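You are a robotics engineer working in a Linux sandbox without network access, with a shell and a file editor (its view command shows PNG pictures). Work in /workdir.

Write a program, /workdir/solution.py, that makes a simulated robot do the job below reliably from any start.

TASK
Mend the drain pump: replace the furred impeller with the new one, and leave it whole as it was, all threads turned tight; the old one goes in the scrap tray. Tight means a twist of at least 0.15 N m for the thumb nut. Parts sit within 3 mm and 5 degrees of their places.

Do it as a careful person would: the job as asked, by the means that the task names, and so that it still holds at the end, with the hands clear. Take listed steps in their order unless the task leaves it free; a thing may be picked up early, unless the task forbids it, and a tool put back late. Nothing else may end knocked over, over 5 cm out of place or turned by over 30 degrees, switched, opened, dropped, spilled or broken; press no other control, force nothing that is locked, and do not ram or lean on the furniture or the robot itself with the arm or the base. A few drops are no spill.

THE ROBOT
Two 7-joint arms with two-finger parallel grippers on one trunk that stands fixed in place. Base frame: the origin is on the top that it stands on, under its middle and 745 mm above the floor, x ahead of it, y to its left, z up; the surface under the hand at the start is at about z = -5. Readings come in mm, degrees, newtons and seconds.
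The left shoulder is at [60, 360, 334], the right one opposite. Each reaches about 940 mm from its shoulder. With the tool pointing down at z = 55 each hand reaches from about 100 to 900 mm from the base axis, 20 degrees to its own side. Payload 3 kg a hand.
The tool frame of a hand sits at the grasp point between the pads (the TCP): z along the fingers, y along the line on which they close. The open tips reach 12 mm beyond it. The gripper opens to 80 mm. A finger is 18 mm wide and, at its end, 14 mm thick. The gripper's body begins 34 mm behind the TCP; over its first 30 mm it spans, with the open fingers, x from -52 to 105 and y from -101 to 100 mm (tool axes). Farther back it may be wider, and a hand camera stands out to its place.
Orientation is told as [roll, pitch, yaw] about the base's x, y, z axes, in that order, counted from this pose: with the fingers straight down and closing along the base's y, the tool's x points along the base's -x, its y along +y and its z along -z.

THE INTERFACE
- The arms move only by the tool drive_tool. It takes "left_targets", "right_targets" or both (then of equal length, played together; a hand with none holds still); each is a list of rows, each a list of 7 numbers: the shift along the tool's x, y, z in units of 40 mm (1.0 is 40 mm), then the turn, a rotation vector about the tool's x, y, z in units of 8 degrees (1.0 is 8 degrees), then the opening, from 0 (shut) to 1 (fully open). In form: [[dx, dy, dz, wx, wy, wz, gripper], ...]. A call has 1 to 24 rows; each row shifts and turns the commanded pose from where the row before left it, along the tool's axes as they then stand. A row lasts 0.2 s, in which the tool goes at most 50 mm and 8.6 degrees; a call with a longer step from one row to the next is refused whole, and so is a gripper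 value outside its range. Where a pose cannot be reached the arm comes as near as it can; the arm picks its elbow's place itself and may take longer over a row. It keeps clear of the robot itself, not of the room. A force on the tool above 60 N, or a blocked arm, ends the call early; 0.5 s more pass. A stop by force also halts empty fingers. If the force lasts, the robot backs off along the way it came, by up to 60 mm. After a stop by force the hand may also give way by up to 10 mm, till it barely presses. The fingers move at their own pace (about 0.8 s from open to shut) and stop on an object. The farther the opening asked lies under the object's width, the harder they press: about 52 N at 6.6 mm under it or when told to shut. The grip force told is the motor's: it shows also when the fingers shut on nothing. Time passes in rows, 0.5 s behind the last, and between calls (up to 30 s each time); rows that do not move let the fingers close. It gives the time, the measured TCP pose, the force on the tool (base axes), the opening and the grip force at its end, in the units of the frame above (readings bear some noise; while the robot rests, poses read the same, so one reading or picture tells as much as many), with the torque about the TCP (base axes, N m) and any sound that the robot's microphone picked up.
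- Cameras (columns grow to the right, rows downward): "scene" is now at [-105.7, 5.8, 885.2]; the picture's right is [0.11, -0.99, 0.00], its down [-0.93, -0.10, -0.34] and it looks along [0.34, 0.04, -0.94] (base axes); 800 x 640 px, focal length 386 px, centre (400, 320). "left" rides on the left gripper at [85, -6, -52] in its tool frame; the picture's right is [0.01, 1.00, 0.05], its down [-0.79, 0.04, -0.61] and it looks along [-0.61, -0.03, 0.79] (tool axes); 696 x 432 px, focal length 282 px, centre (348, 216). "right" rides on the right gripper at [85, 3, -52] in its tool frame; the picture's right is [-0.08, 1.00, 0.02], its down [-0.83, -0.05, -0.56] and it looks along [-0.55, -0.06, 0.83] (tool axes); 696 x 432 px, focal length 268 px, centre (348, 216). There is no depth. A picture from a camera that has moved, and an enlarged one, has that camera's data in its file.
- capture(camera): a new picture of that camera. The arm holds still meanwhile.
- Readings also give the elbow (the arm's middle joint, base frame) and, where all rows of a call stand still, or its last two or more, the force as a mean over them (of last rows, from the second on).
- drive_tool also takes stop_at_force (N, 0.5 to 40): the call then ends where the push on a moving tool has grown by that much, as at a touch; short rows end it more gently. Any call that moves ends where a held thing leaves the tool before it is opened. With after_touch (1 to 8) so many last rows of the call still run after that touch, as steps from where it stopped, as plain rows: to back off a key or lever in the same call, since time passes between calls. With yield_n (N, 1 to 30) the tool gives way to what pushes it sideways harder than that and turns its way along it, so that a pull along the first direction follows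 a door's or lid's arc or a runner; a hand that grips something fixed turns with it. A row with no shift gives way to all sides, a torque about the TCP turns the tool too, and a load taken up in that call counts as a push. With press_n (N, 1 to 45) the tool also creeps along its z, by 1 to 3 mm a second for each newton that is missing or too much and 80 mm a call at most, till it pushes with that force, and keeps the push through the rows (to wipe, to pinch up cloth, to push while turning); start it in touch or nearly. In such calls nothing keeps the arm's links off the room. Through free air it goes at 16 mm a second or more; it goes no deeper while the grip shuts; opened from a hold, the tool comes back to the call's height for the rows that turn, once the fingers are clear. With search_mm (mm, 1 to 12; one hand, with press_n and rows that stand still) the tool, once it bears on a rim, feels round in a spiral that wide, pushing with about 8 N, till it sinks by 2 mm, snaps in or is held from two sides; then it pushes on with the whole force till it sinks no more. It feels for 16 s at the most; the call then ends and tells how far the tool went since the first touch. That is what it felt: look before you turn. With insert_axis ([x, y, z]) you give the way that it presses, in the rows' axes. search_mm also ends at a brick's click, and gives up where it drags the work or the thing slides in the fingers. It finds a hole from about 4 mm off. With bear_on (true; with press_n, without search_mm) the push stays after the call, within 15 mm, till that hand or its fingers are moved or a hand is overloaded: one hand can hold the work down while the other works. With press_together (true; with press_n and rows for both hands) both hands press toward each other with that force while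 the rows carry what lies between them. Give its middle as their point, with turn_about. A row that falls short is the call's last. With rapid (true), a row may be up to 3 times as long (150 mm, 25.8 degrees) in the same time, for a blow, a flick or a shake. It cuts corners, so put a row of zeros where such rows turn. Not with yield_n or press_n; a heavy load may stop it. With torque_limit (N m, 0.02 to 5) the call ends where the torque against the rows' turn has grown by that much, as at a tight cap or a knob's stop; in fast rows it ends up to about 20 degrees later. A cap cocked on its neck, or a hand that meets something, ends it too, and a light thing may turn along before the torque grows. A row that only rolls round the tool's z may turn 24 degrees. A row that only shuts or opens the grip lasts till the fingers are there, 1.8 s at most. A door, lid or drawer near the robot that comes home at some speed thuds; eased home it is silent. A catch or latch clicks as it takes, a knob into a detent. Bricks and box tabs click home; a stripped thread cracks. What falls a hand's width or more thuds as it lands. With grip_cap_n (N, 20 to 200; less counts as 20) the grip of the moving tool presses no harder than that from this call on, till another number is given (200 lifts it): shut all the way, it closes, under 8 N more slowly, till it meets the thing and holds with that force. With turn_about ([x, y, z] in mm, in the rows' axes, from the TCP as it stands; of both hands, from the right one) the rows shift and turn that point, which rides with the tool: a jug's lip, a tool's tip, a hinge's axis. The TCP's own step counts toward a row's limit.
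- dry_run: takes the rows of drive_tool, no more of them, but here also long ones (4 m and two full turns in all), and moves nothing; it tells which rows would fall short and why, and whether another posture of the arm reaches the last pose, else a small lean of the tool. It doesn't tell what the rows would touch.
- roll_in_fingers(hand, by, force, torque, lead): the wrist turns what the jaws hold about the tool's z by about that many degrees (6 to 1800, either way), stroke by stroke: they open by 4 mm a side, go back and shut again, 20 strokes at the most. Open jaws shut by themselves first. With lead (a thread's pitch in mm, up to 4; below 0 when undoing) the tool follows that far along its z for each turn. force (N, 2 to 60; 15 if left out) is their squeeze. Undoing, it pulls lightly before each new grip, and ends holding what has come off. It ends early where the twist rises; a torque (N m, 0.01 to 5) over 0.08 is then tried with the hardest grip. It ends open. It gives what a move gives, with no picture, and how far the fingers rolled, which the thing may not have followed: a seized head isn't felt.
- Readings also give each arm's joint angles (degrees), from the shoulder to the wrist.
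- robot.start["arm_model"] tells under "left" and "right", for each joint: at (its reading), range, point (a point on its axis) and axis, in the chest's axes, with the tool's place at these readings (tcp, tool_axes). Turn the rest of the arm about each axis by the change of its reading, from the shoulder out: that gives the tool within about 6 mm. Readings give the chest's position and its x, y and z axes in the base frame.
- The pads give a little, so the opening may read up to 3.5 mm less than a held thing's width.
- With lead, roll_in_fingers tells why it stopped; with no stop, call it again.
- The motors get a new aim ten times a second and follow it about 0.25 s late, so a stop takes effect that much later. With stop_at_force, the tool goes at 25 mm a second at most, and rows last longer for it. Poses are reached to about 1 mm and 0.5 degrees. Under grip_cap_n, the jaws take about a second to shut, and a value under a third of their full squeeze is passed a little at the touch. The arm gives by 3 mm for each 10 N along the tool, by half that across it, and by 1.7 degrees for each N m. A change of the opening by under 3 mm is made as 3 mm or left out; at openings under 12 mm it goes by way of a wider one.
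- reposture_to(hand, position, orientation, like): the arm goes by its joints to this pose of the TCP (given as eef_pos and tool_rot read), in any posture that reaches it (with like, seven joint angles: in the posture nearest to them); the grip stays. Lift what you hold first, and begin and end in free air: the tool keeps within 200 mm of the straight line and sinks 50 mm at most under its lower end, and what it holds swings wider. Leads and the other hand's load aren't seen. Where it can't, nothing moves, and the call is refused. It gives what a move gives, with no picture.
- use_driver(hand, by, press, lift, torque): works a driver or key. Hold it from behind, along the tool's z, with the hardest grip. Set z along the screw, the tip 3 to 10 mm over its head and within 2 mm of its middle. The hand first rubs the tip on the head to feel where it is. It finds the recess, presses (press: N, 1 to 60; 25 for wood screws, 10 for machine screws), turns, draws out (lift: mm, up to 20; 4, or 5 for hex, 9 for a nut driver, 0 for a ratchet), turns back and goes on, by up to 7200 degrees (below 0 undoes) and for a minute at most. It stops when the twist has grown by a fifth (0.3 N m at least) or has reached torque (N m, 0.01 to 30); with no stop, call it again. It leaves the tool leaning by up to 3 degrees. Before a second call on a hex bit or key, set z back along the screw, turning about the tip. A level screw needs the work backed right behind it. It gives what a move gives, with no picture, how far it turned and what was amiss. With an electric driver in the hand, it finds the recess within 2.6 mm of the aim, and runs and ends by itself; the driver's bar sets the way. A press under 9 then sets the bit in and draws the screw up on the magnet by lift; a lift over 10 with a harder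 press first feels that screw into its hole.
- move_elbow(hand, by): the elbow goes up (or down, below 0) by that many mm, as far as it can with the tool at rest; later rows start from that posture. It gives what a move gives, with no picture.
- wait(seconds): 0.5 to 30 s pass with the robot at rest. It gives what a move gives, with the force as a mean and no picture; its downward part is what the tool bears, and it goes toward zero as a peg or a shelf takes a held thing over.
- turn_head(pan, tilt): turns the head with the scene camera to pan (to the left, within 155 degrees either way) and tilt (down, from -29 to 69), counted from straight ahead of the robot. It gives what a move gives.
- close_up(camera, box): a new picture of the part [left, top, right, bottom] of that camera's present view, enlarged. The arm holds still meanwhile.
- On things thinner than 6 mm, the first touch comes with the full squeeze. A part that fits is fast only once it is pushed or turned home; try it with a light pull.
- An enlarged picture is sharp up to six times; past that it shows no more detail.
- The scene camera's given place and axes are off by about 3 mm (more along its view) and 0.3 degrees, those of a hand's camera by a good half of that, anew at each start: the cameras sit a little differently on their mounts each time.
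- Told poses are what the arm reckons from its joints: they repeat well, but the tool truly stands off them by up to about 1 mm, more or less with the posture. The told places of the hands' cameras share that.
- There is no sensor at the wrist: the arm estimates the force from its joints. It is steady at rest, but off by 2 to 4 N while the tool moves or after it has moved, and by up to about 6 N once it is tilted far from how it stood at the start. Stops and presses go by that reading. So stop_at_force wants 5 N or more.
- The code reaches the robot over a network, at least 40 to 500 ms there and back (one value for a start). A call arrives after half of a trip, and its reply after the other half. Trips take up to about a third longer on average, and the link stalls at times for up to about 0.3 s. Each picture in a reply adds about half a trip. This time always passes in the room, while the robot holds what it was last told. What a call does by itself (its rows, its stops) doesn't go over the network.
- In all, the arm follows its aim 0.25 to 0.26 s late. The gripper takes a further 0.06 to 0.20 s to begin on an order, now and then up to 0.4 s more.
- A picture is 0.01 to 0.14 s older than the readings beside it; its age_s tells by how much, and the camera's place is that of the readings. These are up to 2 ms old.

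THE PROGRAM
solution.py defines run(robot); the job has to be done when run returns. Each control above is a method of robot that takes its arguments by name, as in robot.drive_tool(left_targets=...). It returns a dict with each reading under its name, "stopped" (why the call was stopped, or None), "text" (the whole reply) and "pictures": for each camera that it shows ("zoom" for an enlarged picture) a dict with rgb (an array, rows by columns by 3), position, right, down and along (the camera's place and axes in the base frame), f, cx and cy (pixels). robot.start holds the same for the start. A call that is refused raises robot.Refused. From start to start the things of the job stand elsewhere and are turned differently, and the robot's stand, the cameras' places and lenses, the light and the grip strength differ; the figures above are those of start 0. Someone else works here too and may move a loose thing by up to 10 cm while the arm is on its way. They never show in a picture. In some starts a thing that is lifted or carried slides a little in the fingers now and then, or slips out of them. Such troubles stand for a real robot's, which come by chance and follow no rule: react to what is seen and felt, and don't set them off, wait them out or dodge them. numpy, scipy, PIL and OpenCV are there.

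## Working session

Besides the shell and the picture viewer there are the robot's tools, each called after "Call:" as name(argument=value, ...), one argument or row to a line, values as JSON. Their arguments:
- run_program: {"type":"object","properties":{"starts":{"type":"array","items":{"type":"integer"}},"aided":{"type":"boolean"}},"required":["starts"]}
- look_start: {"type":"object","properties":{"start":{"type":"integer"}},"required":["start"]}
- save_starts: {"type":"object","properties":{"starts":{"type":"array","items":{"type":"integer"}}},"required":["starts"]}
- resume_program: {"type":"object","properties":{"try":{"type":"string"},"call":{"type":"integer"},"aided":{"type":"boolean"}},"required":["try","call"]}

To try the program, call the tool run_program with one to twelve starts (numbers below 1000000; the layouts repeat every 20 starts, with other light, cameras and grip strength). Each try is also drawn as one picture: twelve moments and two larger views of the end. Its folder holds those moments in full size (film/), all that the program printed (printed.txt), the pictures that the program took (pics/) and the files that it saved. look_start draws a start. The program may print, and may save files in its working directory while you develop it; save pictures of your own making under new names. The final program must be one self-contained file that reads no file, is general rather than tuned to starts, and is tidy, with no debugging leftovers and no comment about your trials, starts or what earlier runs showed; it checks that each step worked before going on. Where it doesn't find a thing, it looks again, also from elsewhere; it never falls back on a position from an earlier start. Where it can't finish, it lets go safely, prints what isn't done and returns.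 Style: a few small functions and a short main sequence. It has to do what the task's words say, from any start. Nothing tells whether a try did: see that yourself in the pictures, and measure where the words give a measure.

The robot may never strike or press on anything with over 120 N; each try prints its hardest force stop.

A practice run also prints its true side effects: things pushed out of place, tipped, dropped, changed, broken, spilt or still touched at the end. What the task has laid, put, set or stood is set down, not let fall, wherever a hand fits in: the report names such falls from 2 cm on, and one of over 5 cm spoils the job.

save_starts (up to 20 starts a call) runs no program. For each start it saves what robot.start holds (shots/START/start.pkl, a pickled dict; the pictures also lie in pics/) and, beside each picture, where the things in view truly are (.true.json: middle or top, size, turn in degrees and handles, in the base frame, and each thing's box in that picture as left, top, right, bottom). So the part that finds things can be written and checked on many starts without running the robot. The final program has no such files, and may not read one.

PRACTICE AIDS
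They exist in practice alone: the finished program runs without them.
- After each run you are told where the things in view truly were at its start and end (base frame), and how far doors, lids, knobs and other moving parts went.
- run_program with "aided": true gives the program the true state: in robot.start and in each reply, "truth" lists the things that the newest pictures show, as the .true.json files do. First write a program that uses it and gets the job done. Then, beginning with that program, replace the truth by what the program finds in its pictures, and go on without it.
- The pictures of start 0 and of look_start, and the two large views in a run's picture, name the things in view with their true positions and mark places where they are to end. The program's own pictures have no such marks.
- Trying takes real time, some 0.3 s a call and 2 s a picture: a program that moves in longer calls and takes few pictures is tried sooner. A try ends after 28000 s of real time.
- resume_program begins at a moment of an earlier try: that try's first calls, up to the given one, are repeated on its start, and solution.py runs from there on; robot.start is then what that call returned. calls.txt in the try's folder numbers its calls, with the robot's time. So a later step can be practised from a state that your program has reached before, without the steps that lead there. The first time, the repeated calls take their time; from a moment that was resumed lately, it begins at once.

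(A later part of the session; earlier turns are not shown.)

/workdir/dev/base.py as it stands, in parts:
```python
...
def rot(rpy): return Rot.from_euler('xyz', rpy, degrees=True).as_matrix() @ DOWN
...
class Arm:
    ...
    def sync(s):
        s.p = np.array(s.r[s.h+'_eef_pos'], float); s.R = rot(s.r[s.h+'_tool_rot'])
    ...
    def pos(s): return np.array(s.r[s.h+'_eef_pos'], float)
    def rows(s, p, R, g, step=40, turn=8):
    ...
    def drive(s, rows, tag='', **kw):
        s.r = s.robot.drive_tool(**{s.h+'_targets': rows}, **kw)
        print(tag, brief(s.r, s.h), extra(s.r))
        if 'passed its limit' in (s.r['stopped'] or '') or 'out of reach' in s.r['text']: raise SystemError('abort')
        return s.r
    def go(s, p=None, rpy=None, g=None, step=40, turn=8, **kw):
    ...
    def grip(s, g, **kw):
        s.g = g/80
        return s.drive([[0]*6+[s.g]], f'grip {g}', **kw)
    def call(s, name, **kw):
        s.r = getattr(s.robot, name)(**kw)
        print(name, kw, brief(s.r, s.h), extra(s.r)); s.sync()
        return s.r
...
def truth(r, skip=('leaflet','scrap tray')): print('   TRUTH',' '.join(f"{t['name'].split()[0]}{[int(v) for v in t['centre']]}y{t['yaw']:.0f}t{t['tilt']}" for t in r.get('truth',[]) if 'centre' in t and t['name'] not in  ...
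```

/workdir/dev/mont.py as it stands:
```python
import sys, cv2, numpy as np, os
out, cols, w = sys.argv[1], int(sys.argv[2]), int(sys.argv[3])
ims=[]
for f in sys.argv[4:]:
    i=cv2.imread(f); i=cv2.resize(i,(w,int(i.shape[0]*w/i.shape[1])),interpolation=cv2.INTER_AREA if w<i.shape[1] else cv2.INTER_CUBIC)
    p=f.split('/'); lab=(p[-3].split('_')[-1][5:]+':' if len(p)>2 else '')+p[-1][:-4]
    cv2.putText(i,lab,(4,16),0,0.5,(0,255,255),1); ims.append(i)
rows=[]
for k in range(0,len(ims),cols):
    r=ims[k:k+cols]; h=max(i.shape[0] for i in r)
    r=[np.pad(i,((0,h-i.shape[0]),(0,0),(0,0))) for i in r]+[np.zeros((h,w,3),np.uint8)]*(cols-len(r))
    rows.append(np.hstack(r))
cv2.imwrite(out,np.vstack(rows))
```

Call:
run_program(
  starts=[0],
  aided=true,
)

```text
start 0: the program ran to its end; ended at 377 s after 75 calls; force stops 0; side effects: none; picture: runs/005_start0/film.png
truly, at the start (base frame, mm): new impeller middle [101.0, -19.0, 5.0], turned -101.0 degrees; pump housing middle [276.0, 16.0, 81.0], turned -92.0 degrees; thumb nut middle [291.0, 62.0, 91.0], turned -92.0 degrees; thumb nut middle [288.0, -31.0, 92.0], turned 112.0 degrees; scrap tray top [336.0, -115.0, -1.0], turned -8.0 degrees; leaflet middle [536.0, -70.0, 126.0], turned -88.0 degrees; scrap tray middle [336.0, -115.0, 8.0], turned -8.0 degrees
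truly, at the end (base frame, mm): new impeller middle [101.0, -19.0, 5.0], turned -101.0 degrees; pump housing middle [254.0, 188.0, 19.0], turned -2.0 degrees; thumb nut middle [330.0, 200.0, 1.0], turned -134.0 degrees; thumb nut middle [379.0, 200.0, 1.0], turned 75.0 degrees; furred impeller middle [289.0, 16.0, 69.0], turned -92.0 degrees; scrap tray middle [336.0, -115.0, 8.0], turned -8.0 degrees; leaflet middle [536.0, -70.0, 126.0], turned -88.0 degrees
0.9,0.6] T=[-0.42,-0.01,0.05] gap=40.1 gf=0.0  right : [50.0, -260.0]
grip 0 t=350.7 p=[288.3,15.2,97.9] r=[0.0,-0.1,-0.2] F=[-0.2,0.6,0.8] T=[-0.37,0.02,0.07] gap=23.8 gf=35.4  right : [50.0, -260.0]
   TRUTH new[101, -19, 5]y-101t0 pump[276, 16, 81]y-92t0 thumb[330, 200, 1]y-134t0 thumb[379, 200, 1]y75t0
go [289.5  15.5 108. ] t=352.9 p=[288.2,15.7,107.9] r=[0.0,-0.1,-0.2] F=[-0.9,0.8,-0.9] T=[-0.06,0.11,-0.06] gap=23.8 gf=35.9  right : [60.0, -260.0]
go [289.5  15.5 158. ] t=355.7 p=[288.0,16.1,158.5] r=[0.0,-0.1,-0.2] F=[-0.6,1.6,-0.7] T=[-0.24,-0.02,0.08] gap=24.1 gf=38.8  right : [90.0, -310.0]
   TRUTH new[101, -19, 5]y-101t0 pump[276, 17, 141]y-92t0 thumb[330, 200, 1]y-134t0 thumb[379, 200, 1]y75t0 furred[289, 16, 69]y-92t0
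go [280. 140. 160.] t=358.2 p=[278.9,140.7,159.8] r=[-0.1,0.0,44.9] F=[-0.3,0.0,-0.4] T=[-0.08,-0.14,-0.05] gap=24.1 gf=39.0  right : [50.0, -220.0]
go [262. 200. 160.] t=360.5 p=[261.4,200.3,160.1] r=[-0.1,0.1,89.3] F=[0.0,0.8,-0.1] T=[-0.09,0.02,0.09] gap=24.1 gf=38.1  right : [0.0, -180.0]
go [255. 200.  60.] t=365.3 p=[255.0,200.2,59.8] r=[-0.1,0.1,89.9] F=[-1.1,0.3,-0.4] T=[-0.03,0.1,0.07] gap=24.1 gf=38.5  right : [70.0, -180.0]
go [255. 200.  20.] t=369.1 p=[255.1,200.8,36.6] r=[-0.1,0.0,89.9] F=[-1.0,0.6,0.0] T=[-0.12,-0.05,0.22] gap=24.1 gf=38.7 stopped in row 15 (right hand): the force on the tool changed by as much as was asked right : [40.0, -170.0]
grip 40 t=370.5 p=[254.2,200.7,36.6] r=[-0.1,0.0,89.9] F=[-0.6,0.5,0.0] T=[-0.15,0.07,0.16] gap=40.1 gf=0.1  right : [40.0, -170.0]
   TRUTH new[101, -19, 5]y-101t0 pump[254, 188, 19]y-2t0 thumb[330, 200, 1]y-134t0 thumb[379, 200, 1]y75t0
go [255.1 200.8 146.6] t=372.3 p=[254.2,200.3,146.3] r=[-0.1,-0.1,89.8] F=[-0.9,0.4,-1.6] T=[-0.09,0.03,-0.15] gap=40.1 gf=0.0  right : [0.0, -180.0]
go [289.5  15.5 110. ] t=374.1 p=[288.8,14.2,110.1] r=[-0.1,-0.3,89.9] F=[-0.6,2.0,-0.4] T=[-0.4,0.08,0.08] gap=60.1 gf=0.1  right : [190.0, -170.0]
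   TRUTH new[101, -19, 5]y-101t0 pump[254, 188, 19]y-2t0 thumb[330, 200, 1]y-134t0 thumb[379, 200, 1]y75t0 furred[289, 16, 69]y-92t0
   TRUTH new[101, -19, 5]y-101t0 pump[254, 188, 19]y-2t0 thumb[330, 200, 1]y-134t0 thumb[379, 200, 1]y75t0 furred[289, 16, 69]y-92t0
go [289.5  80.  130. ] t=376.1 p=[288.6,79.3,130.7] r=[-0.1,0.2,89.8] F=[-1.4,0.8,-0.2] T=[-0.07,-0.11,-0.11] gap=60.1 gf=0.2  right : [170.0, -170.0]
   TRUTH new[101, -19, 5]y-101t0 pump[254, 188, 19]y-2t0 thumb[330, 200, 1]y-134t0 thumb[379, 200, 1]y75t0 furred[289, 16, 69]y-92t0
```

```bash
cd /workdir/runs/005_start0; head -n -10 printed.txt; ls pics/*.png | xargs
```

```text
go [ 400. -217.  320.] t=1.3 p=[400.0,-217.5,319.6] r=[0.0,-0.2,0.0] F=[1.4,-0.3,0.3] T=[0.1,0.29,-0.07] gap=79.9 gf=0.0  right : [130.0, -280.0]
go [288. -31. 172.] t=3.6 p=[287.9,-31.2,172.4] r=[-0.1,0.1,-0.1] F=[-0.4,0.7,-0.4] T=[-0.08,0.0,0.06] gap=36.4 gf=0.1  right : [110.0, -260.0]
go [288. -31. 112.] t=5.3 p=[288.0,-30.8,111.8] r=[0.0,0.1,-0.1] F=[-1.2,1.2,0.9] T=[-0.15,-0.07,0.16] gap=36.4 gf=0.0  right : [60.0, -270.0]
go [288.  -31.   99.3] t=6.9 p=[288.0,-30.8,99.8] r=[0.0,0.1,-0.1] F=[-1.1,0.0,-0.1] T=[-0.14,-0.01,0.16] gap=36.4 gf=0.1  right : [60.0, -310.0]
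grip 0 t=8.5 p=[288.0,-30.7,99.9] r=[0.0,0.0,-0.1] F=[-0.3,0.7,0.1] T=[-0.19,0.04,0.13] gap=20.2 gf=35.6  right : [60.0, -310.0]
   TRUTH new[101, -19, 5]y-101t0 pump[276, 16, 81]y-92t0 thumb[291, 62, 91]y-92t0 thumb[288, -31, 92]y112t0
fw t=12.1 p=[287.7,-30.7,100.5] r=[0.1,0.2,-119.6] F=[-3.1,1.6,3.8] T=[-0.26,0.08,0.03] gap=20.2 gf=34.6  right : [300.0, -70.0]
bk t=15.9 p=[288.2,-31.2,99.7] r=[0.0,0.0,-0.1] F=[-0.6,0.3,0.7] T=[-0.15,0.15,0.06] gap=29.2 gf=0.0  right : [60.0, -310.0]
fw t=19.5 p=[287.3,-31.3,100.1] r=[0.1,-0.1,-119.7] F=[-4.5,-1.2,5.8] T=[-0.26,0.21,-0.16] gap=20.0 gf=35.6  right : [300.0, -70.0]
bk t=23.4 p=[287.7,-30.8,99.6] r=[0.1,0.0,-0.2] F=[-0.4,0.9,-0.4] T=[-0.19,-0.19,-0.1] gap=29.0 gf=0.1  right : [60.0, -310.0]
fw t=26.9 p=[287.1,-31.7,100.1] r=[0.1,-0.2,-119.8] F=[-3.8,-3.5,6.0] T=[0.09,0.15,-0.11] gap=20.0 gf=35.9  right : [300.0, -70.0]
bk t=30.8 p=[288.5,-31.6,99.4] r=[-0.2,-0.2,0.1] F=[-1.0,0.0,0.0] T=[-0.15,-0.15,-0.05] gap=29.0 gf=0.0  right : [60.0, -310.0]
fw t=34.4 p=[287.2,-31.5,100.1] r=[0.1,0.0,-119.7] F=[-4.8,-2.0,6.3] T=[-0.02,0.07,-0.02] gap=20.0 gf=36.3  right : [300.0, -70.0]
bk t=38.2 p=[288.2,-31.4,99.5] r=[-0.1,-0.1,-0.3] F=[-1.0,0.2,1.4] T=[-0.12,0.05,0.02] gap=29.0 gf=0.1  right : [60.0, -310.0]
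   TRUTH new[101, -19, 5]y-101t0 pump[276, 16, 81]y-92t0 thumb[291, 62, 91]y-92t0 thumb[288, -31, 94]y-15t0
roll_in_fingers {'hand': 'right', 'by': -1800, 'force': 30, 'lead': -0.7} t=104.3 p=[287.4,-30.6,102.1] r=[0.1,-0.3,-69.6] F=[0.1,1.3,1.3] T=[-0.05,0.1,0.2] gap=32.0 gf=0.1  fingers rolled: -1010.0 | strokes: 6
   TRUTH new[101, -19, 5]y-101t0 pump[276, 16, 81]y-92t0 thumb[291, 62, 91]y-92t0 thumb[288, -31, 96]y-84t0
roll_in_fingers {'hand': 'right', 'by': -1800, 'force': 30, 'lead': -0.7} t=136.3 p=[287.5,-31.3,108.1] r=[0.4,-0.4,-69.4] F=[-0.5,0.5,0.3] T=[-0.26,-0.05,0.02] gap=20.2 gf=30.8 it has come off its thread and is still held fingers rolled: -360.0 | strokes: 3
   TRUTH new[101, -19, 5]y-101t0 pump[276, 16, 81]y-92t0 thumb[291, 62, 91]y-92t0 thumb[287, -31, 102]y-84t1
go [287.5 -31.3 148.1] t=139.1 p=[287.0,-30.8,148.1] r=[0.4,-0.4,-69.4] F=[0.0,-0.3,-0.8] T=[0.1,-0.22,0.04] gap=20.2 gf=31.2  right : [350.0, -20.0]
go [287.5 -31.3 148.1] t=143.5 p=[287.0,-30.6,147.8] r=[0.3,-0.1,150.4] F=[1.1,1.5,0.2] T=[-0.21,-0.02,0.0] gap=20.2 gf=30.7  right : [210.0, -160.0]
go [287.5 -31.3 148.1] t=145.9 p=[287.0,-30.8,148.2] r=[-0.1,0.2,90.2] F=[-1.2,0.7,0.3] T=[-0.16,-0.02,0.01] gap=20.2 gf=30.7  right : [150.0, -220.0]
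go [380. 200. 140.] t=148.3 p=[378.3,200.6,138.8] r=[0.0,0.2,90.4] F=[-0.3,0.3,0.3] T=[-0.27,0.0,0.02] gap=20.2 gf=30.3  right : [180.0, -170.0]
go [380. 200.  30.] t=153.5 p=[378.9,200.4,29.7] r=[0.0,0.1,89.9] F=[-1.0,0.1,-0.2] T=[0.03,-0.1,0.05] gap=20.2 gf=30.2  right : [110.0, -160.0]
go [380. 200.   0.] t=157.0 p=[379.1,200.7,7.7] r=[0.0,0.2,89.9] F=[0.1,0.3,1.9] T=[-0.23,0.17,-0.02] gap=20.2 gf=30.1 stopped in row 14 (right hand): the force on the tool changed by as much as was asked right : [90.0, -160.0]
   TRUTH new[101, -19, 5]y-101t0 pump[276, 16, 81]y-92t0 thumb[291, 62, 91]y-92t0 thumb[379, 201, 1]y75t0
grip 36 t=158.6 p=[379.3,200.2,7.8] r=[0.0,0.2,89.9] F=[-0.3,0.7,1.0] T=[-0.25,0.06,0.03] gap=36.2 gf=0.0  right : [90.0, -160.0]
go [379.1 200.7 147.7] t=160.2 p=[378.7,199.3,147.6] r=[0.0,0.1,89.9] F=[-1.0,1.2,-0.2] T=[-0.16,0.04,-0.1] gap=36.2 gf=0.1  right : [140.0, -170.0]
go [291.  62. 171.] t=163.4 p=[291.0,61.2,170.4] r=[0.0,0.1,0.0] F=[0.0,1.4,1.4] T=[-0.17,0.12,0.12] gap=36.2 gf=0.0  right : [90.0, -260.0]
go [291.  62. 111.] t=165.0 p=[291.2,61.3,110.6] r=[-0.1,0.2,0.2] F=[-0.1,-0.1,0.8] T=[0.06,0.11,0.16] gap=36.2 gf=0.1  right : [80.0, -260.0]
go [291.   62.   99.3] t=166.4 p=[291.5,61.5,98.8] r=[-0.1,0.2,0.2] F=[-0.9,0.2,1.0] T=[0.13,0.08,0.02] gap=36.2 gf=0.0  right : [80.0, -260.0]
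grip 0 t=168.4 p=[291.3,61.8,98.8] r=[-0.1,0.1,0.2] F=[-0.2,3.2,0.7] T=[0.14,0.05,-0.01] gap=20.3 gf=36.1  right : [80.0, -260.0]
   TRUTH new[101, -19, 5]y-101t0 pump[276, 16, 81]y-92t0 thumb[291, 62, 91]y-92t0 thumb[379, 200, 1]y75t0
fw t=172.0 p=[290.8,61.7,99.3] r=[0.0,0.1,-119.7] F=[-3.6,2.2,2.4] T=[-0.26,-0.09,0.08] gap=20.3 gf=35.3  right : [320.0, -20.0]
bk t=175.4 p=[291.5,60.9,99.3] r=[0.2,-0.1,-0.2] F=[-0.9,-0.1,-0.8] T=[-0.06,-0.09,-0.04] gap=28.4 gf=0.2  right : [40.0, -260.0]
fw t=178.8 p=[290.8,61.6,99.7] r=[0.0,0.2,-119.6] F=[-1.8,2.9,2.1] T=[-0.01,-0.07,0.05] gap=20.3 gf=35.2  right : [280.0, -20.0]
bk t=182.2 p=[291.2,60.9,98.9] r=[0.1,-0.2,0.1] F=[-0.9,0.1,-0.2] T=[-0.16,-0.18,0.05] gap=28.4 gf=0.0  right : [40.0, -260.0]
fw t=185.8 p=[291.0,62.0,99.6] r=[0.1,0.2,-119.5] F=[-0.6,3.9,2.6] T=[-0.31,0.1,-0.06] gap=20.3 gf=34.9  right : [280.0, -20.0]
bk t=189.4 p=[291.3,61.1,99.0] r=[0.0,-0.2,0.0] F=[-1.2,0.4,0.2] T=[-0.23,-0.09,-0.05] gap=28.4 gf=0.2  right : [40.0, -260.0]
fw t=193.2 p=[290.9,61.8,99.7] r=[0.0,0.4,-119.8] F=[-1.0,3.3,2.5] T=[-0.16,-0.06,-0.04] gap=20.3 gf=34.8  right : [280.0, -20.0]
bk t=196.7 p=[291.5,61.2,99.1] r=[0.3,-0.2,0.2] F=[-0.3,1.0,-0.1] T=[-0.27,0.06,-0.04] gap=28.4 gf=0.0  right : [40.0, -260.0]
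   TRUTH new[101, -19, 5]y-101t0 pump[276, 16, 81]y-92t0 thumb[291, 62, 93]y147t0 thumb[379, 200, 1]y75t0
roll_in_fingers {'hand': 'right', 'by': -1800, 'force': 30, 'lead': -0.7} t=262.3 p=[291.0,62.0,102.3] r=[0.1,0.5,-120.2] F=[-1.5,0.4,0.8] T=[-0.25,0.01,0.06] gap=32.2 gf=0.1  fingers rolled: -960.0 | strokes: 6
   TRUTH new[101, -19, 5]y-101t0 pump[276, 16, 81]y-92t0 thumb[291, 62, 95]y23t0 thumb[379, 200, 1]y75t0
roll_in_fingers {'hand': 'right', 'by': -1800, 'force': 30, 'lead': -0.7} t=321.1 p=[291.0,62.5,107.9] r=[-0.3,0.9,-120.2] F=[0.3,0.8,-0.9] T=[-0.23,-0.04,0.02] gap=20.2 gf=30.5 it has come off its thread and is still held fingers rolled: -720.0 | strokes: 5
   TRUTH new[101, -19, 5]y-101t0 pump[276, 16, 81]y-92t0 thumb[291, 62, 101]y16t1 thumb[379, 200, 1]y75t0
go [291.   62.5 147.9] t=323.9 p=[291.3,61.7,148.0] r=[-0.3,0.9,-120.1] F=[-0.2,0.3,-0.9] T=[-0.01,-0.12,-0.14] gap=20.2 gf=30.9  right : [250.0, -20.0]
go [291.   62.5 147.9] t=327.1 p=[291.6,61.8,148.0] r=[0.0,-0.2,150.3] F=[-0.2,1.7,-0.2] T=[-0.31,-0.09,-0.11] gap=20.2 gf=30.1  right : [160.0, -110.0]
go [291.   62.5 147.9] t=329.5 p=[291.5,61.9,148.4] r=[0.1,-0.1,90.3] F=[-0.7,1.0,-1.2] T=[-0.17,0.07,-0.03] gap=20.2 gf=30.4  right : [100.0, -170.0]
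go [330. 200. 140.] t=331.1 p=[329.7,200.0,139.4] r=[0.2,0.0,90.3] F=[-0.5,0.2,-0.2] T=[-0.17,0.0,0.01] gap=20.2 gf=30.8  right : [60.0, -170.0]
go [330. 200.  30.] t=336.3 p=[330.0,200.0,29.8] r=[0.1,0.0,90.4] F=[0.2,0.7,-0.8] T=[-0.16,0.19,0.13] gap=20.2 gf=30.5  right : [10.0, -170.0]
go [330. 200.   0.] t=339.7 p=[330.0,200.0,7.7] r=[0.2,0.0,90.4] F=[0.0,0.4,1.5] T=[-0.16,0.13,0.02] gap=20.2 gf=30.5 stopped in row 13 (right hand): the force on the tool changed by as much as was asked right : [0.0, -160.0]
   TRUTH new[101, -19, 5]y-101t0 pump[276, 16, 81]y-92t0 thumb[330, 200, 1]y-134t0 thumb[379, 200, 1]y75t0
grip 36 t=341.3 p=[330.2,199.9,7.7] r=[0.1,0.0,89.9] F=[-0.2,0.0,1.3] T=[-0.19,0.03,0.02] gap=36.2 gf=0.2  right : [0.0, -160.0]
go [330.  200.  147.7] t=342.9 p=[329.7,199.4,147.4] r=[0.1,-0.1,89.9] F=[-1.0,0.9,-0.9] T=[-0.09,0.02,-0.01] gap=36.2 gf=0.1  right : [90.0, -170.0]
go [289.5  15.5 140. ] t=346.1 p=[288.2,15.4,140.0] r=[0.1,-0.1,-0.2] F=[-0.8,0.2,-0.2] T=[-0.13,0.11,0.07] gap=40.1 gf=0.0  right : [80.0, -260.0]
   TRUTH new[101, -19, 5]y-101t0 pump[276, 16, 81]y-92t0 thumb[330, 200, 1]y-134t0 thumb[379, 200, 1]y75t0
go [289.5  15.5  98. ] t=349.1 p=[288.4,15.2,97.9] r=[0.0,-0.1,0.0] F=[-0.3,0.9,0.6] T=[-0.42,-0.01,0.05] gap=40.1 gf=0.0  right : [50.0, -260.0]
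grip 0 t=350.7 p=[288.3,15.2,97.9] r=[0.0,-0.1,-0.2] F=[-0.2,0.6,0.8] T=[-0.37,0.02,0.07] gap=23.8 gf=35.4  right : [50.0, -260.0]
   TRUTH new[101, -19, 5]y-101t0 pump[276, 16, 81]y-92t0 thumb[330, 200, 1]y-134t0 thumb[379, 200, 1]y75t0
go [289.5  15.5 108. ] t=352.9 p=[288.2,15.7,107.9] r=[0.0,-0.1,-0.2] F=[-0.9,0.8,-0.9] T=[-0.06,0.11,-0.06] gap=23.8 gf=35.9  right : [60.0, -260.0]
go [289.5  15.5 158. ] t=355.7 p=[288.0,16.1,158.5] r=[0.0,-0.1,-0.2] F=[-0.6,1.6,-0.7] T=[-0.24,-0.02,0.08] gap=24.1 gf=38.8  right : [90.0, -310.0]
   TRUTH new[101, -19, 5]y-101t0 pump[276, 17, 141]y-92t0 thumb[330, 200, 1]y-134t0 thumb[379, 200, 1]y75t0 furred[289, 16, 69]y-92t0
go [280. 140. 160.] t=358.2 p=[278.9,140.7,159.8] r=[-0.1,0.0,44.9] F=[-0.3,0.0,-0.4] T=[-0.08,-0.14,-0.05] gap=24.1 gf=39.0  right : [50.0, -220.0]
go [262. 200. 160.] t=360.5 p=[261.4,200.3,160.1] r=[-0.1,0.1,89.3] F=[0.0,0.8,-0.1] T=[-0.09,0.02,0.09] gap=24.1 gf=38.1  right : [0.0, -180.0]
pics/000_left.png pics/000_right.png pics/000_scene.png pics/007_zoom.png pics/020_zoom.png pics/023_zoom.png pics/026_zoom.png pics/035_zoom.png pics/043_zoom.png pics/055_zoom.png pics/058_zoom.png pics/061_zoom.png pics/069_zoom.png pics/073_right.png pics/076_right.png pics/079_right.png pics/086_right.png pics/089_right.png pics/090_zoom.png pics/092_zoom.png
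```

```bash
cd /workdir; python3 dev/mont.py tmp/a.png 2 696 runs/005_start0/pics/0{43_zoom,61_zoom,73_right,79_right,90_zoom,92_zoom}.png
```

```text
(no output)
```

View /workdir/tmp/a.png

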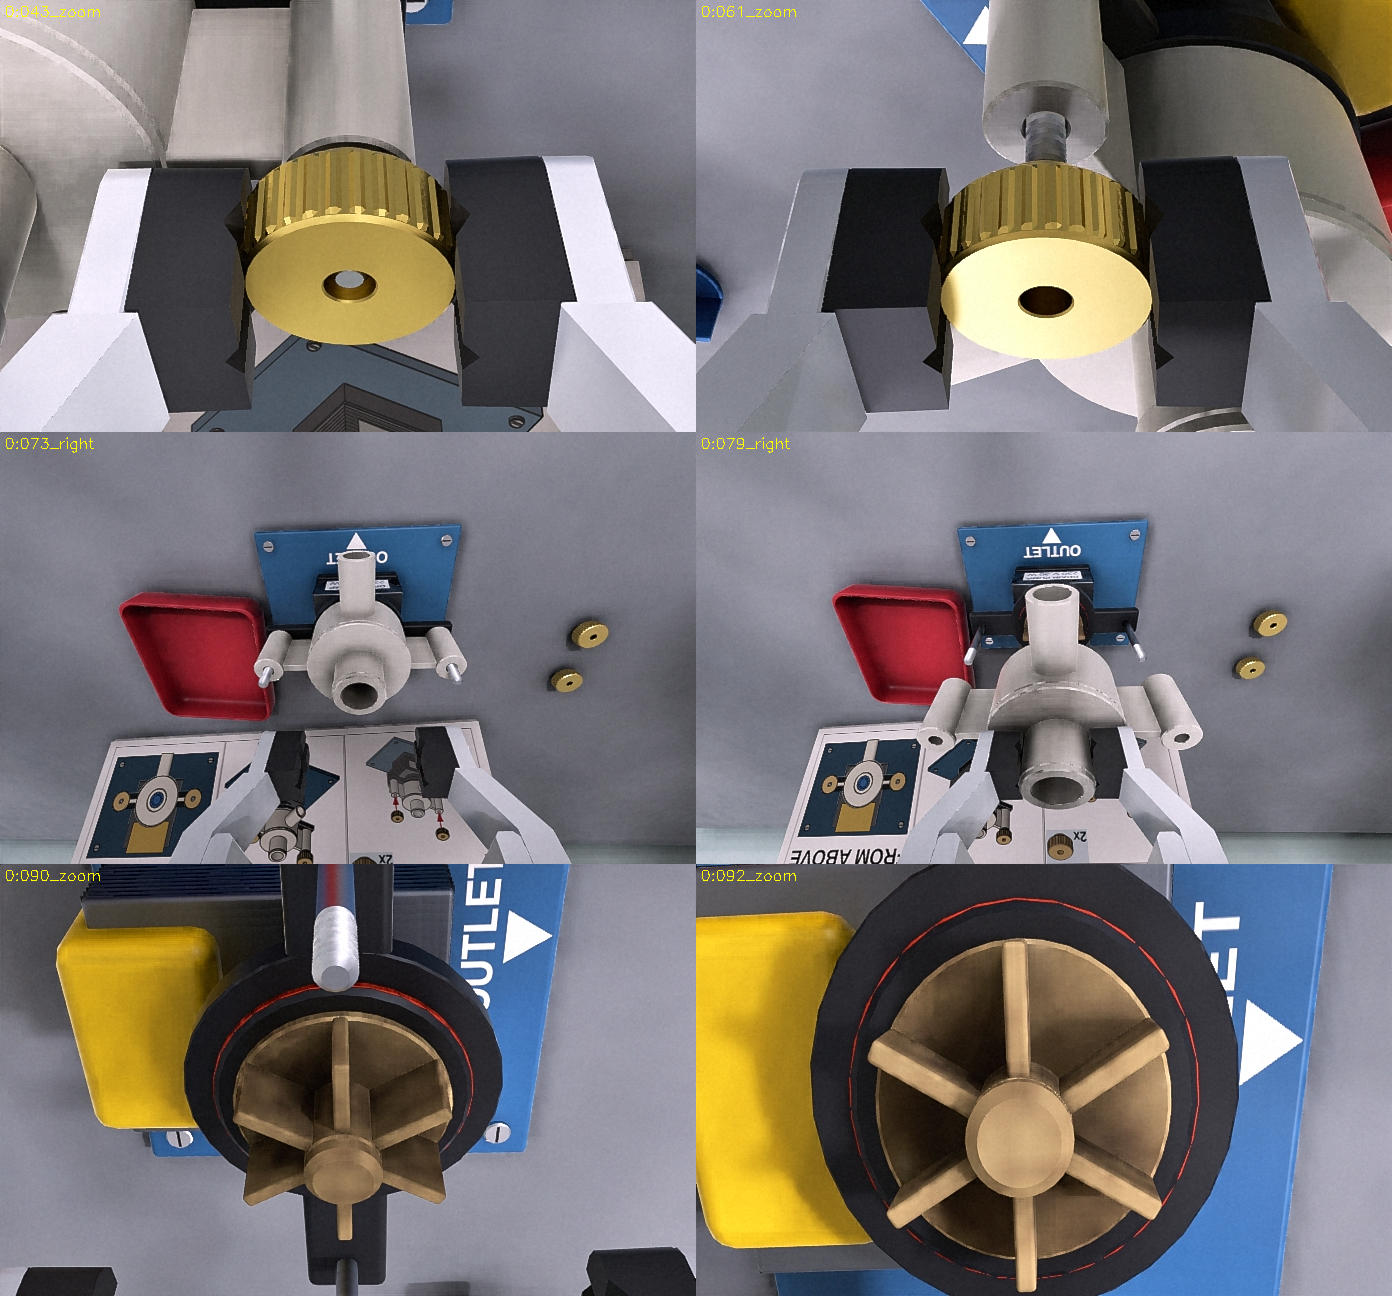

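```bash
cd /workdir; tail -4 runs/005_start0/calls.txt; cat dev/base.py > solution.py; cat >> solution.py <<'EOF'
def run(robot):
    R = Arm(robot,'right')
    def see(box=[240,220,480,370]): truth(robot.close_up(camera='right',box=box))
    R.go([289.5,15.5,110],[0,0,88],g=50)
    print([t for t in robot.capture(camera='right')['truth'] if 'furred' in t['name']])
    R.go([289.5,15.5,74.5],step=4,stop_at_force=6)
    see()
    R.grip(0,grip_cap_n=200)
    see()
    for k in range(6):
        R.go(R.p+[0,0,2.5],step=1)
    R.go(R.p+[0,0,25],step=5)
    see()
    see([290,150,420,230])
    R.go([289.5,60,115])
    see([290,60,420,140])
    R.go([289.5,100,115])
    see([290,0,420,80])
    R.go([320,-30,150],[0,0,45])
    R.go([336,-115,130],[0,0,0])
    truth(robot.capture(camera='right'))
    R.go([336,-115,200],[0,0,0])
    R.go([250,-115,250],[0,70,0])
    robot.capture(camera='scene')
EOF
```

```text
72 374.4 s capture
73 374.8 s close_up
74 376.1 s drive_tool
75 376.4 s close_up
```

Call:
resume_program(
  try="005_start0",
  call=91,
  aided=true,
)

```text
refused: call: 1 to 75 in that try
```

```bash
cd /workdir/runs/; ls; cd 006*; head -n 14 printed.txt; ls pics/*.png | xargs
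```

```text
002_start0
003_start0
004_start0
005_start0

bash: cd: 006*: No such file or directory
head: cannot open 'printed.txt' for reading: No such file or directory
ls: cannot access 'pics/*.png': No such file or directory
```

Call:
resume_program(
  try="005_start0",
  call=74,
  aided=true,
)

```text
start 0: the program ran to its end; ended at 406 s after 25 calls; force stops 0; side effects: dp worn is still touched; picture: runs/006_start0/film.png
truly, at the start (base frame, mm): new impeller middle [101.0, -19.0, 5.0], turned -101.0 degrees; pump housing middle [276.0, 16.0, 81.0], turned -92.0 degrees; thumb nut middle [291.0, 62.0, 91.0], turned -92.0 degrees; thumb nut middle [288.0, -31.0, 92.0], turned 112.0 degrees; scrap tray top [336.0, -115.0, -1.0], turned -8.0 degrees; leaflet middle [536.0, -70.0, 126.0], turned -88.0 degrees; scrap tray middle [336.0, -115.0, 8.0], turned -8.0 degrees
truly, at the end (base frame, mm): new impeller middle [101.0, -19.0, 5.0], turned -101.0 degrees; pump housing middle [254.0, 188.0, 19.0], turned -2.0 degrees; thumb nut middle [330.0, 200.0, 1.0], turned -134.0 degrees; thumb nut middle [379.0, 200.0, 1.0], turned 75.0 degrees; furred impeller middle [244.0, -116.0, 249.0], turned -179.0 degrees; scrap tray top [336.0, -115.0, -1.0], turned -8.0 degrees; scrap tray middle [336.0, -115.0, 8.0], turned -8.0 degrees; leaflet middle [536.0, -70.0, 126.0], turned -88.0 degrees
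: [190.0, -170.0]
go [289.5  15.5  79.5] t=385.4 p=[289.1,15.9,77.7] r=[-0.1,-0.1,87.9] F=[0.4,1.0,-7.7] T=[-0.17,0.07,0.0] gap=32.2 gf=51.9  right : [190.0, -170.0]
go [289.5  15.5  82. ] t=386.9 p=[289.1,15.8,79.9] r=[-0.1,-0.1,88.0] F=[0.0,1.7,-7.6] T=[-0.21,-0.04,-0.01] gap=32.2 gf=52.6  right : [190.0, -170.0]
go [289.5  15.5  84.5] t=388.3 p=[289.2,15.8,83.0] r=[-0.1,-0.1,87.9] F=[0.0,1.6,-6.7] T=[-0.23,-0.16,-0.08] gap=32.0 gf=51.9  right : [190.0, -170.0]
go [289.5  15.5  87. ] t=389.7 p=[289.4,16.1,86.0] r=[-0.1,-0.1,88.0] F=[-1.2,1.3,-3.1] T=[-0.12,-0.2,-0.18] gap=32.0 gf=51.6  right : [190.0, -170.0]
go [289.5  15.5  89.5] t=391.1 p=[289.1,16.3,88.8] r=[-0.1,-0.1,88.0] F=[-1.2,1.1,-0.8] T=[-0.09,-0.17,-0.15] gap=32.0 gf=52.2  right : [190.0, -170.0]
go [289.5  15.5 114.5] t=392.9 p=[289.1,15.7,113.8] r=[-0.1,-0.1,88.0] F=[-0.2,1.1,-0.3] T=[-0.12,-0.04,-0.11] gap=32.0 gf=52.1  right : [190.0, -170.0]
   TRUTH new[101, -19, 5]y-101t0 pump[254, 188, 19]y-2t0 thumb[330, 200, 1]y-134t0 thumb[379, 200, 1]y75t0 furred[289, 15, 108]y-92t0
   TRUTH new[101, -19, 5]y-101t0 pump[254, 188, 19]y-2t0 thumb[330, 200, 1]y-134t0 thumb[379, 200, 1]y75t0 furred[289, 15, 108]y-92t0
go [289.5  60.  115. ] t=394.9 p=[289.1,59.7,114.6] r=[-0.1,-0.1,87.9] F=[-0.4,0.7,0.2] T=[-0.09,0.07,-0.07] gap=32.0 gf=51.4  right : [180.0, -170.0]
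   TRUTH new[101, -19, 5]y-101t0 pump[254, 188, 19]y-2t0 thumb[330, 200, 1]y-134t0 thumb[379, 200, 1]y75t0 furred[289, 59, 109]y-92t0
go [289.5 100.  115. ] t=396.3 p=[289.4,100.5,113.9] r=[-0.1,-0.1,88.0] F=[0.3,1.5,-0.5] T=[-0.25,0.16,-0.01] gap=32.0 gf=52.4  right : [160.0, -170.0]
   TRUTH new[101, -19, 5]y-101t0 pump[254, 188, 19]y-2t0 thumb[330, 200, 1]y-134t0 thumb[379, 200, 1]y75t0 furred[289, 100, 109]y-92t0
go [320. -30. 150.] t=398.8 p=[320.1,-30.4,149.1] r=[0.4,-0.1,45.0] F=[-0.7,0.7,-0.7] T=[-0.13,0.03,0.08] gap=32.0 gf=51.4  right : [150.0, -210.0]
go [ 336. -115.  130.] t=400.8 p=[335.9,-115.2,129.5] r=[0.0,0.0,0.2] F=[-0.2,2.1,-0.7] T=[-0.27,0.05,0.06] gap=32.0 gf=51.6  right : [120.0, -240.0]
   TRUTH new[101, -19, 5]y-101t0 pump[254, 188, 19]y-2t0 thumb[330, 200, 1]y-134t0 thumb[379, 200, 1]y75t0 furred[336, -115, 124]y-180t0
go [ 336. -115.  200.] t=402.4 p=[336.0,-115.2,199.1] r=[0.0,0.0,0.3] F=[-0.3,0.4,-1.2] T=[-0.21,0.09,-0.04] gap=32.0 gf=52.0  right : [120.0, -250.0]
go [ 250. -115.  250.] t=405.0 p=[249.8,-116.0,249.7] r=[0.7,70.3,0.8] F=[-3.4,2.2,0.7] T=[-0.24,-0.23,0.07] gap=32.0 gf=52.3  right : [90.0, -300.0]
```

```bash
cd /workdir/runs/; ls; cd $(ls | tail -1); head -n 14 printed.txt; ls pics/*.png | xargs
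```

```text
002_start0
003_start0
004_start0
005_start0
006_start0
go [289.5  15.5 110. ] t=377.4 p=[289.0,15.0,110.1] r=[-0.2,-0.3,88.0] F=[0.1,1.4,-0.2] T=[-0.26,0.24,0.07] gap=50.0 gf=0.1  right : [190.0, -170.0]
[{'name': 'furred impeller', 'centre': [289.0, 16.0, 69.0], 'size': [37.0, 37.0, 20.0], 'yaw': -92.0, 'tilt': 0, 'foot_top_z': [59.0, 79.0]}]
go [289.5  15.5  74.5] t=380.4 p=[289.3,16.0,74.3] r=[-0.1,0.0,88.0] F=[-0.4,0.6,-0.1] T=[-0.21,-0.03,0.04] gap=50.0 gf=0.0  right : [190.0, -170.0]
   TRUTH new[101, -19, 5]y-101t0 pump[254, 188, 19]y-2t0 thumb[330, 200, 1]y-134t0 thumb[379, 200, 1]y75t0 furred[289, 16, 69]y-92t0
grip 0 t=382.2 p=[289.3,16.1,74.5] r=[-0.1,-0.1,87.9] F=[-0.3,0.7,0.5] T=[-0.22,0.0,0.04] gap=32.2 gf=51.5  right : [190.0, -170.0]
   TRUTH new[101, -19, 5]y-101t0 pump[254, 188, 19]y-2t0 thumb[330, 200, 1]y-134t0 thumb[379, 200, 1]y75t0 furred[289, 16, 69]y-92t0
go [289.5  15.5  77. ] t=384.1 p=[289.3,16.1,74.6] r=[-0.1,-0.1,88.0] F=[0.6,1.4,-6.4] T=[-0.2,-0.02,0.04] gap=32.2 gf=52.1  right : [190.0, -170.0]
go [289.5  15.5  79.5] t=385.4 p=[289.1,15.9,77.7] r=[-0.1,-0.1,87.9] F=[0.4,1.0,-7.7] T=[-0.17,0.07,0.0] gap=32.2 gf=51.9  right : [190.0, -170.0]
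go [289.5  15.5  82. ] t=386.9 p=[289.1,15.8,79.9] r=[-0.1,-0.1,88.0] F=[0.0,1.7,-7.6] T=[-0.21,-0.04,-0.01] gap=32.2 gf=52.6  right : [190.0, -170.0]
go [289.5  15.5  84.5] t=388.3 p=[289.2,15.8,83.0] r=[-0.1,-0.1,87.9] F=[0.0,1.6,-6.7] T=[-0.23,-0.16,-0.08] gap=32.0 gf=51.9  right : [190.0, -170.0]
go [289.5  15.5  87. ] t=389.7 p=[289.4,16.1,86.0] r=[-0.1,-0.1,88.0] F=[-1.2,1.3,-3.1] T=[-0.12,-0.2,-0.18] gap=32.0 gf=51.6  right : [190.0, -170.0]
go [289.5  15.5  89.5] t=391.1 p=[289.1,16.3,88.8] r=[-0.1,-0.1,88.0] F=[-1.2,1.1,-0.8] T=[-0.09,-0.17,-0.15] gap=32.0 gf=52.2  right : [190.0, -170.0]
go [289.5  15.5 114.5] t=392.9 p=[289.1,15.7,113.8] r=[-0.1,-0.1,88.0] F=[-0.2,1.1,-0.3] T=[-0.12,-0.04,-0.11] gap=32.0 gf=52.1  right : [190.0, -170.0]
   TRUTH new[101, -19, 5]y-101t0 pump[254, 188, 19]y-2t0 thumb[330, 200, 1]y-134t0 thumb[379, 200, 1]y75t0 furred[289, 15, 108]y-92t0
pics/095_right.png pics/097_zoom.png pics/099_zoom.png pics/107_zoom.png pics/108_zoom.png pics/110_zoom.png pics/112_zoom.png pics/116_right.png pics/119_scene.png
```

```bash
cd /workdir; python3 dev/mont.py tmp/a.png 2 696 runs/006_start0/pics/{097,107,108,110}_zoom.png
```

```text
(no output)
```

View /workdir/tmp/a.png

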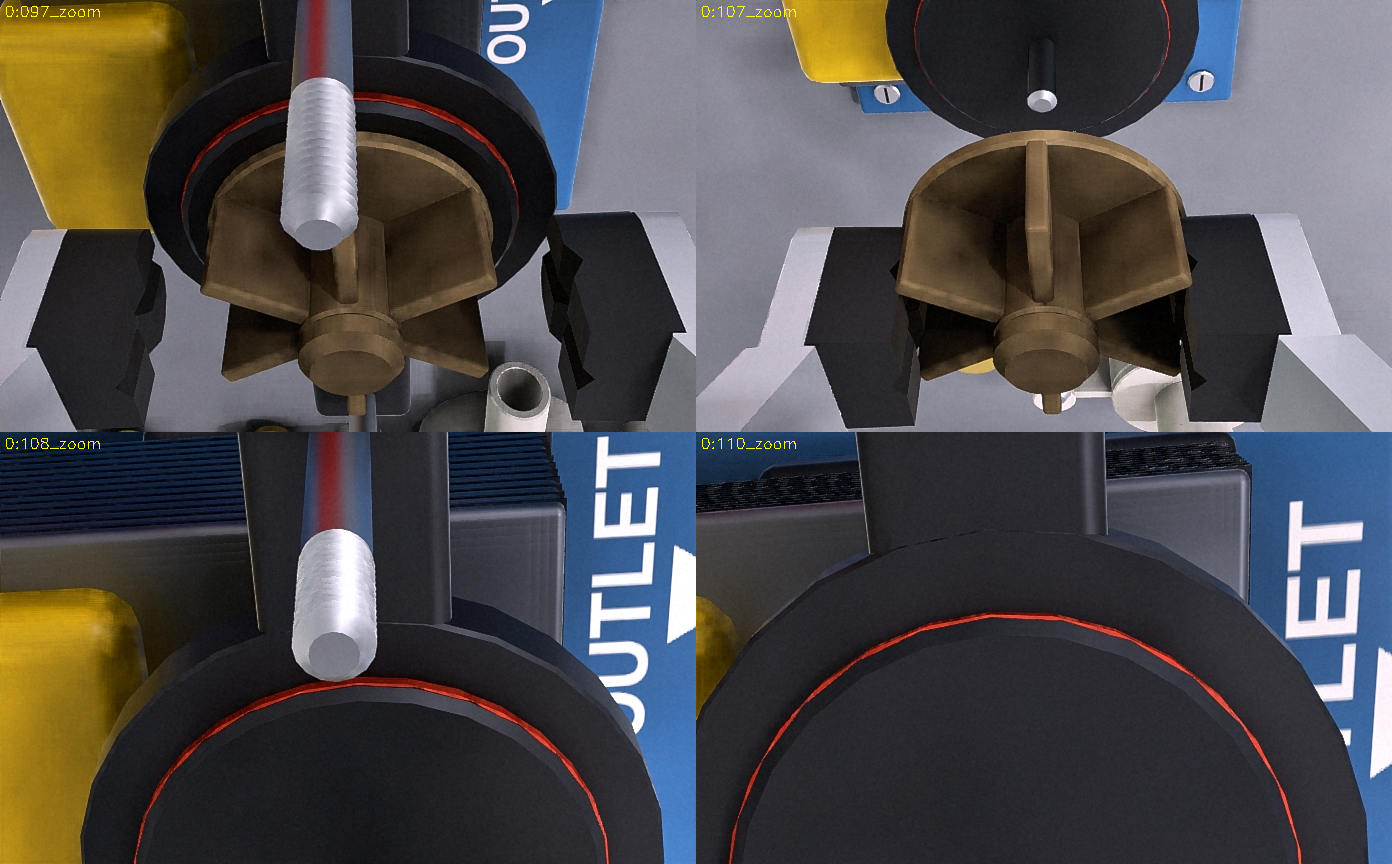

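```bash
cd /workdir; cat >> dev/base.py <<'EOF'
def quiet(A, rows, **kw):
    A.r = A.robot.drive_tool(**{A.h+'_targets': rows}, **kw)
    if 'passed its limit' in (A.r['stopped'] or '') or 'out of reach' in A.r['text']: print(A.r['text']); raise SystemError('abort')
def settle(A, p, rpy, tol=0.25, n=5):
    errs=[]
    for i in range(n):
        A.sync(); rows=A.rows(p, rot(rpy), A.g, step=15)
        for k in range(0,len(rows),24): quiet(A, rows[k:k+24])
        e=A.pos-p; errs.append(np.round(e,1).tolist())
        if np.abs(e[:2]).max()<=tol: break
    A.sync(); print('settle',errs,A.r[A.h+'_tool_rot'])
EOF
cat dev/base.py > solution.py; cat >> solution.py <<'EOF'
def run(robot):
    R = Arm(robot,'right')
    def see(box=[240,220,480,370]): truth(robot.close_up(camera='right',box=box),skip=('leaflet','scrap tray','new impeller'))
    R.go([289.5,15.5,110],[0,0,58],g=50)
    settle(R,[289.3,16,76],[0,0,58])
    R.go([289.3,16,74.5],step=4,stop_at_force=6)
    R.grip(0,grip_cap_n=200)
    home=R.pos
    see()
    R.go(R.p+[0,0,20],step=3)
    see()
    for d in ([0,0],[1,0],[0,-1.5],[-2,0]):
        settle(R,home+[*d,17],[0,0,58])
        R.go(R.p-[0,0,22],step=1,stop_at_force=14)
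        if R.pos[2]>home[2]+5:
            R.drive([[0]*7]*3,'search',press_n=20,search_mm=4); R.sync()
        see()
        R.go(R.p+[0,0,20],step=3)
    settle(R,home+[0,0,16],[0,0,58])
    R.drive([[0]*7]*3,'search',press_n=25,search_mm=4); R.sync()
    see()
    R.grip(50); R.go(R.p+[0,0,80])
    R.go([254.2,200.7,150],[0,0,90],g=40)
    settle(R,[254.2,200.7,60],[0,0,90])
    settle(R,[254.2,200.7,38],[0,0,90])
    R.grip(0)
    R.go([254,200,160]); R.go([280,140,160],[0,0,45]); R.go([288.3,15.5,160],[0,0,0])
    for d,y in (([0,0],0),([1.2,0],0),([0,1.2],0),([2.2,0],0),([0,0],2)):
        settle(R,np.array([289,15.7,143])+[*d,0],[0,0,y])
        see([150,130,550,378])
        R.go(R.p-[0,0,18],step=1,stop_at_force=8)
        if R.r['stopped']:
            R.drive([[0]*7]*3,'search',press_n=12,search_mm=4); R.sync()
        else: R.go(R.p-[0,0,30],step=2,stop_at_force=10)
        see([150,130,550,378])
        if y==0: R.go([*R.p[:2],146],step=4)
    R.grip(40); R.go(R.p+[0,0,60])
    R.go([330,200,150],[0,0,90],g=36)
    settle(R,[330,200,30],[0,0,90])
    settle(R,[330,200,9.5],[0,0,90])
    R.grip(0,grip_cap_n=40)
    R.go([330,200,140]); R.go([291,62,130])
    settle(R,[292,62,112],[0,0,90])
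    see()
    R.go(R.p-[0,0,12],step=.5,stop_at_force=6)
    see()
    for k in range(5):
        r=R.call('roll_in_fingers',hand='right',by=1800,force=30,lead=0.7,torque=0.25)
        see()
        if r['stopped']: break
    R.go(R.p+[0,0,40])
EOF
```

```text
(no output)
```

Call:
resume_program(
  try="005_start0",
  call=74,
  aided=true,
)

```text
start 0: the program ran to its end; ended at 811 s after 128 calls; force stops 0; side effects: none; picture: runs/007_start0/film.png
truly, at the start (base frame, mm): new impeller middle [101.0, -19.0, 5.0], turned -101.0 degrees; pump housing middle [276.0, 16.0, 81.0], turned -92.0 degrees; thumb nut middle [291.0, 62.0, 91.0], turned -92.0 degrees; thumb nut middle [288.0, -31.0, 92.0], turned 112.0 degrees; scrap tray top [336.0, -115.0, -1.0], turned -8.0 degrees; leaflet middle [536.0, -70.0, 126.0], turned -88.0 degrees; scrap tray middle [336.0, -115.0, 8.0], turned -8.0 degrees
truly, at the end (base frame, mm): new impeller middle [101.0, -19.0, 5.0], turned -101.0 degrees; pump housing middle [276.0, 16.0, 81.0], turned -92.0 degrees; thumb nut middle [291.0, 62.0, 91.0], turned -52.0 degrees; thumb nut middle [379.0, 200.0, 1.0], turned 75.0 degrees; furred impeller middle [289.0, 16.0, 69.0], turned -92.0 degrees; scrap tray top [336.0, -115.0, -1.0], turned -8.0 degrees; scrap tray middle [336.0, -115.0, 8.0], turned -8.0 degrees; leaflet middle [536.0, -70.0, 126.0], turned -88.0 degrees
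right : [110.0, -260.0]
go [330. 200. 150.] t=577.7 p=[330.0,200.0,149.6] r=[0.2,0.2,90.3] F=[-0.9,1.1,-0.4] T=[-0.19,0.12,0.18] gap=36.4 gf=0.0  right : [160.0, -170.0]
settle [[0.2, 0.1, 0.2]] [-0.2, -0.4, 89.5]
settle [[-0.5, 0.0, -0.4], [0.6, 0.1, 1.0], [0.1, -0.1, -0.4]] [0.3, -0.3, 90.0]
grip 0 t=584.9 p=[329.8,200.0,8.8] r=[0.2,-0.1,90.0] F=[-1.2,0.2,-0.1] T=[-0.18,-0.02,-0.08] gap=20.2 gf=35.1  right : [60.0, -160.0]
go [330. 200. 140.] t=586.5 p=[328.8,200.2,139.5] r=[0.2,-0.1,90.1] F=[-0.8,1.0,-1.3] T=[-0.29,-0.08,0.12] gap=20.2 gf=35.5  right : [140.0, -170.0]
go [291.  62. 130.] t=588.1 p=[290.4,62.2,129.8] r=[0.2,-0.1,90.1] F=[0.0,1.9,-1.1] T=[-0.26,0.29,-0.05] gap=20.2 gf=35.4  right : [190.0, -170.0]
settle [[0.6, 0.6, -0.2], [-0.3, -0.6, 0.5], [-0.2, 0.6, 0.7], [-0.1, -0.8, -0.2], [-0.2, 0.5, -0.6]] [-0.3, -0.2, 90.1]
   TRUTH pump[276, 16, 81]y-92t0 thumb[292, 63, 104]y-134t1 thumb[379, 200, 1]y75t0 furred[289, 16, 69]y-92t0
go [291.8  62.5  99.4] t=596.0 p=[292.2,62.4,109.1] r=[-0.3,-0.2,90.1] F=[-0.9,0.5,0.0] T=[-0.23,0.23,0.1] gap=20.2 gf=34.8 stopped in row 7 (right hand): the force on the tool changed by as much as was asked right : [180.0, -170.0]
   TRUTH pump[276, 16, 81]y-92t0 thumb[292, 63, 102]y-134t1 thumb[379, 200, 1]y75t0 furred[289, 16, 69]y-92t0
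roll_in_fingers {'hand': 'right', 'by': 1800, 'force': 30, 'lead': 0.7, 'torque': 0.25} t=665.3 p=[290.4,62.8,109.2] r=[-0.3,0.4,-70.9] F=[-1.0,1.5,-0.9] T=[-0.27,0.03,0.1] gap=31.9 gf=0.0  fingers rolled: 1060.0 | strokes: 7
   TRUTH pump[276, 16, 81]y-92t0 thumb[291, 62, 95]y-116t0 thumb[379, 200, 1]y75t0 furred[289, 16, 69]y-92t0
roll_in_fingers {'hand': 'right', 'by': 1800, 'force': 30, 'lead': 0.7, 'torque': 0.25} t=733.7 p=[291.3,61.6,107.3] r=[0.6,0.2,-61.5] F=[-0.4,1.6,-0.6] T=[-0.16,0.01,0.07] gap=31.9 gf=0.0  fingers rolled: 890.0 | strokes: 6
   TRUTH pump[276, 16, 81]y-92t0 thumb[291, 62, 93]y74t0 thumb[379, 200, 1]y75t0 furred[289, 16, 69]y-92t0
roll_in_fingers {'hand': 'right', 'by': 1800, 'force': 30, 'lead': 0.7, 'torque': 0.25} t=809.2 p=[291.4,62.2,104.5] r=[0.1,-1.4,48.4] F=[-1.0,2.4,-0.8] T=[-0.33,-0.02,0.06] gap=31.9 gf=0.0 the twist at the wrist rose to the torque asked for fingers rolled: 841.0 | strokes: 7
   TRUTH pump[276, 16, 81]y-92t0 thumb[291, 62, 91]y-52t0 thumb[379, 200, 1]y75t0 furred[289, 16, 69]y-92t0
go [291.4  62.2 144.5] t=811.1 p=[291.0,61.7,143.6] r=[0.1,-1.5,48.5] F=[-1.2,0.2,-0.2] T=[-0.06,0.06,0.06] gap=0.0 gf=31.9  right : [130.0, -220.0]
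```

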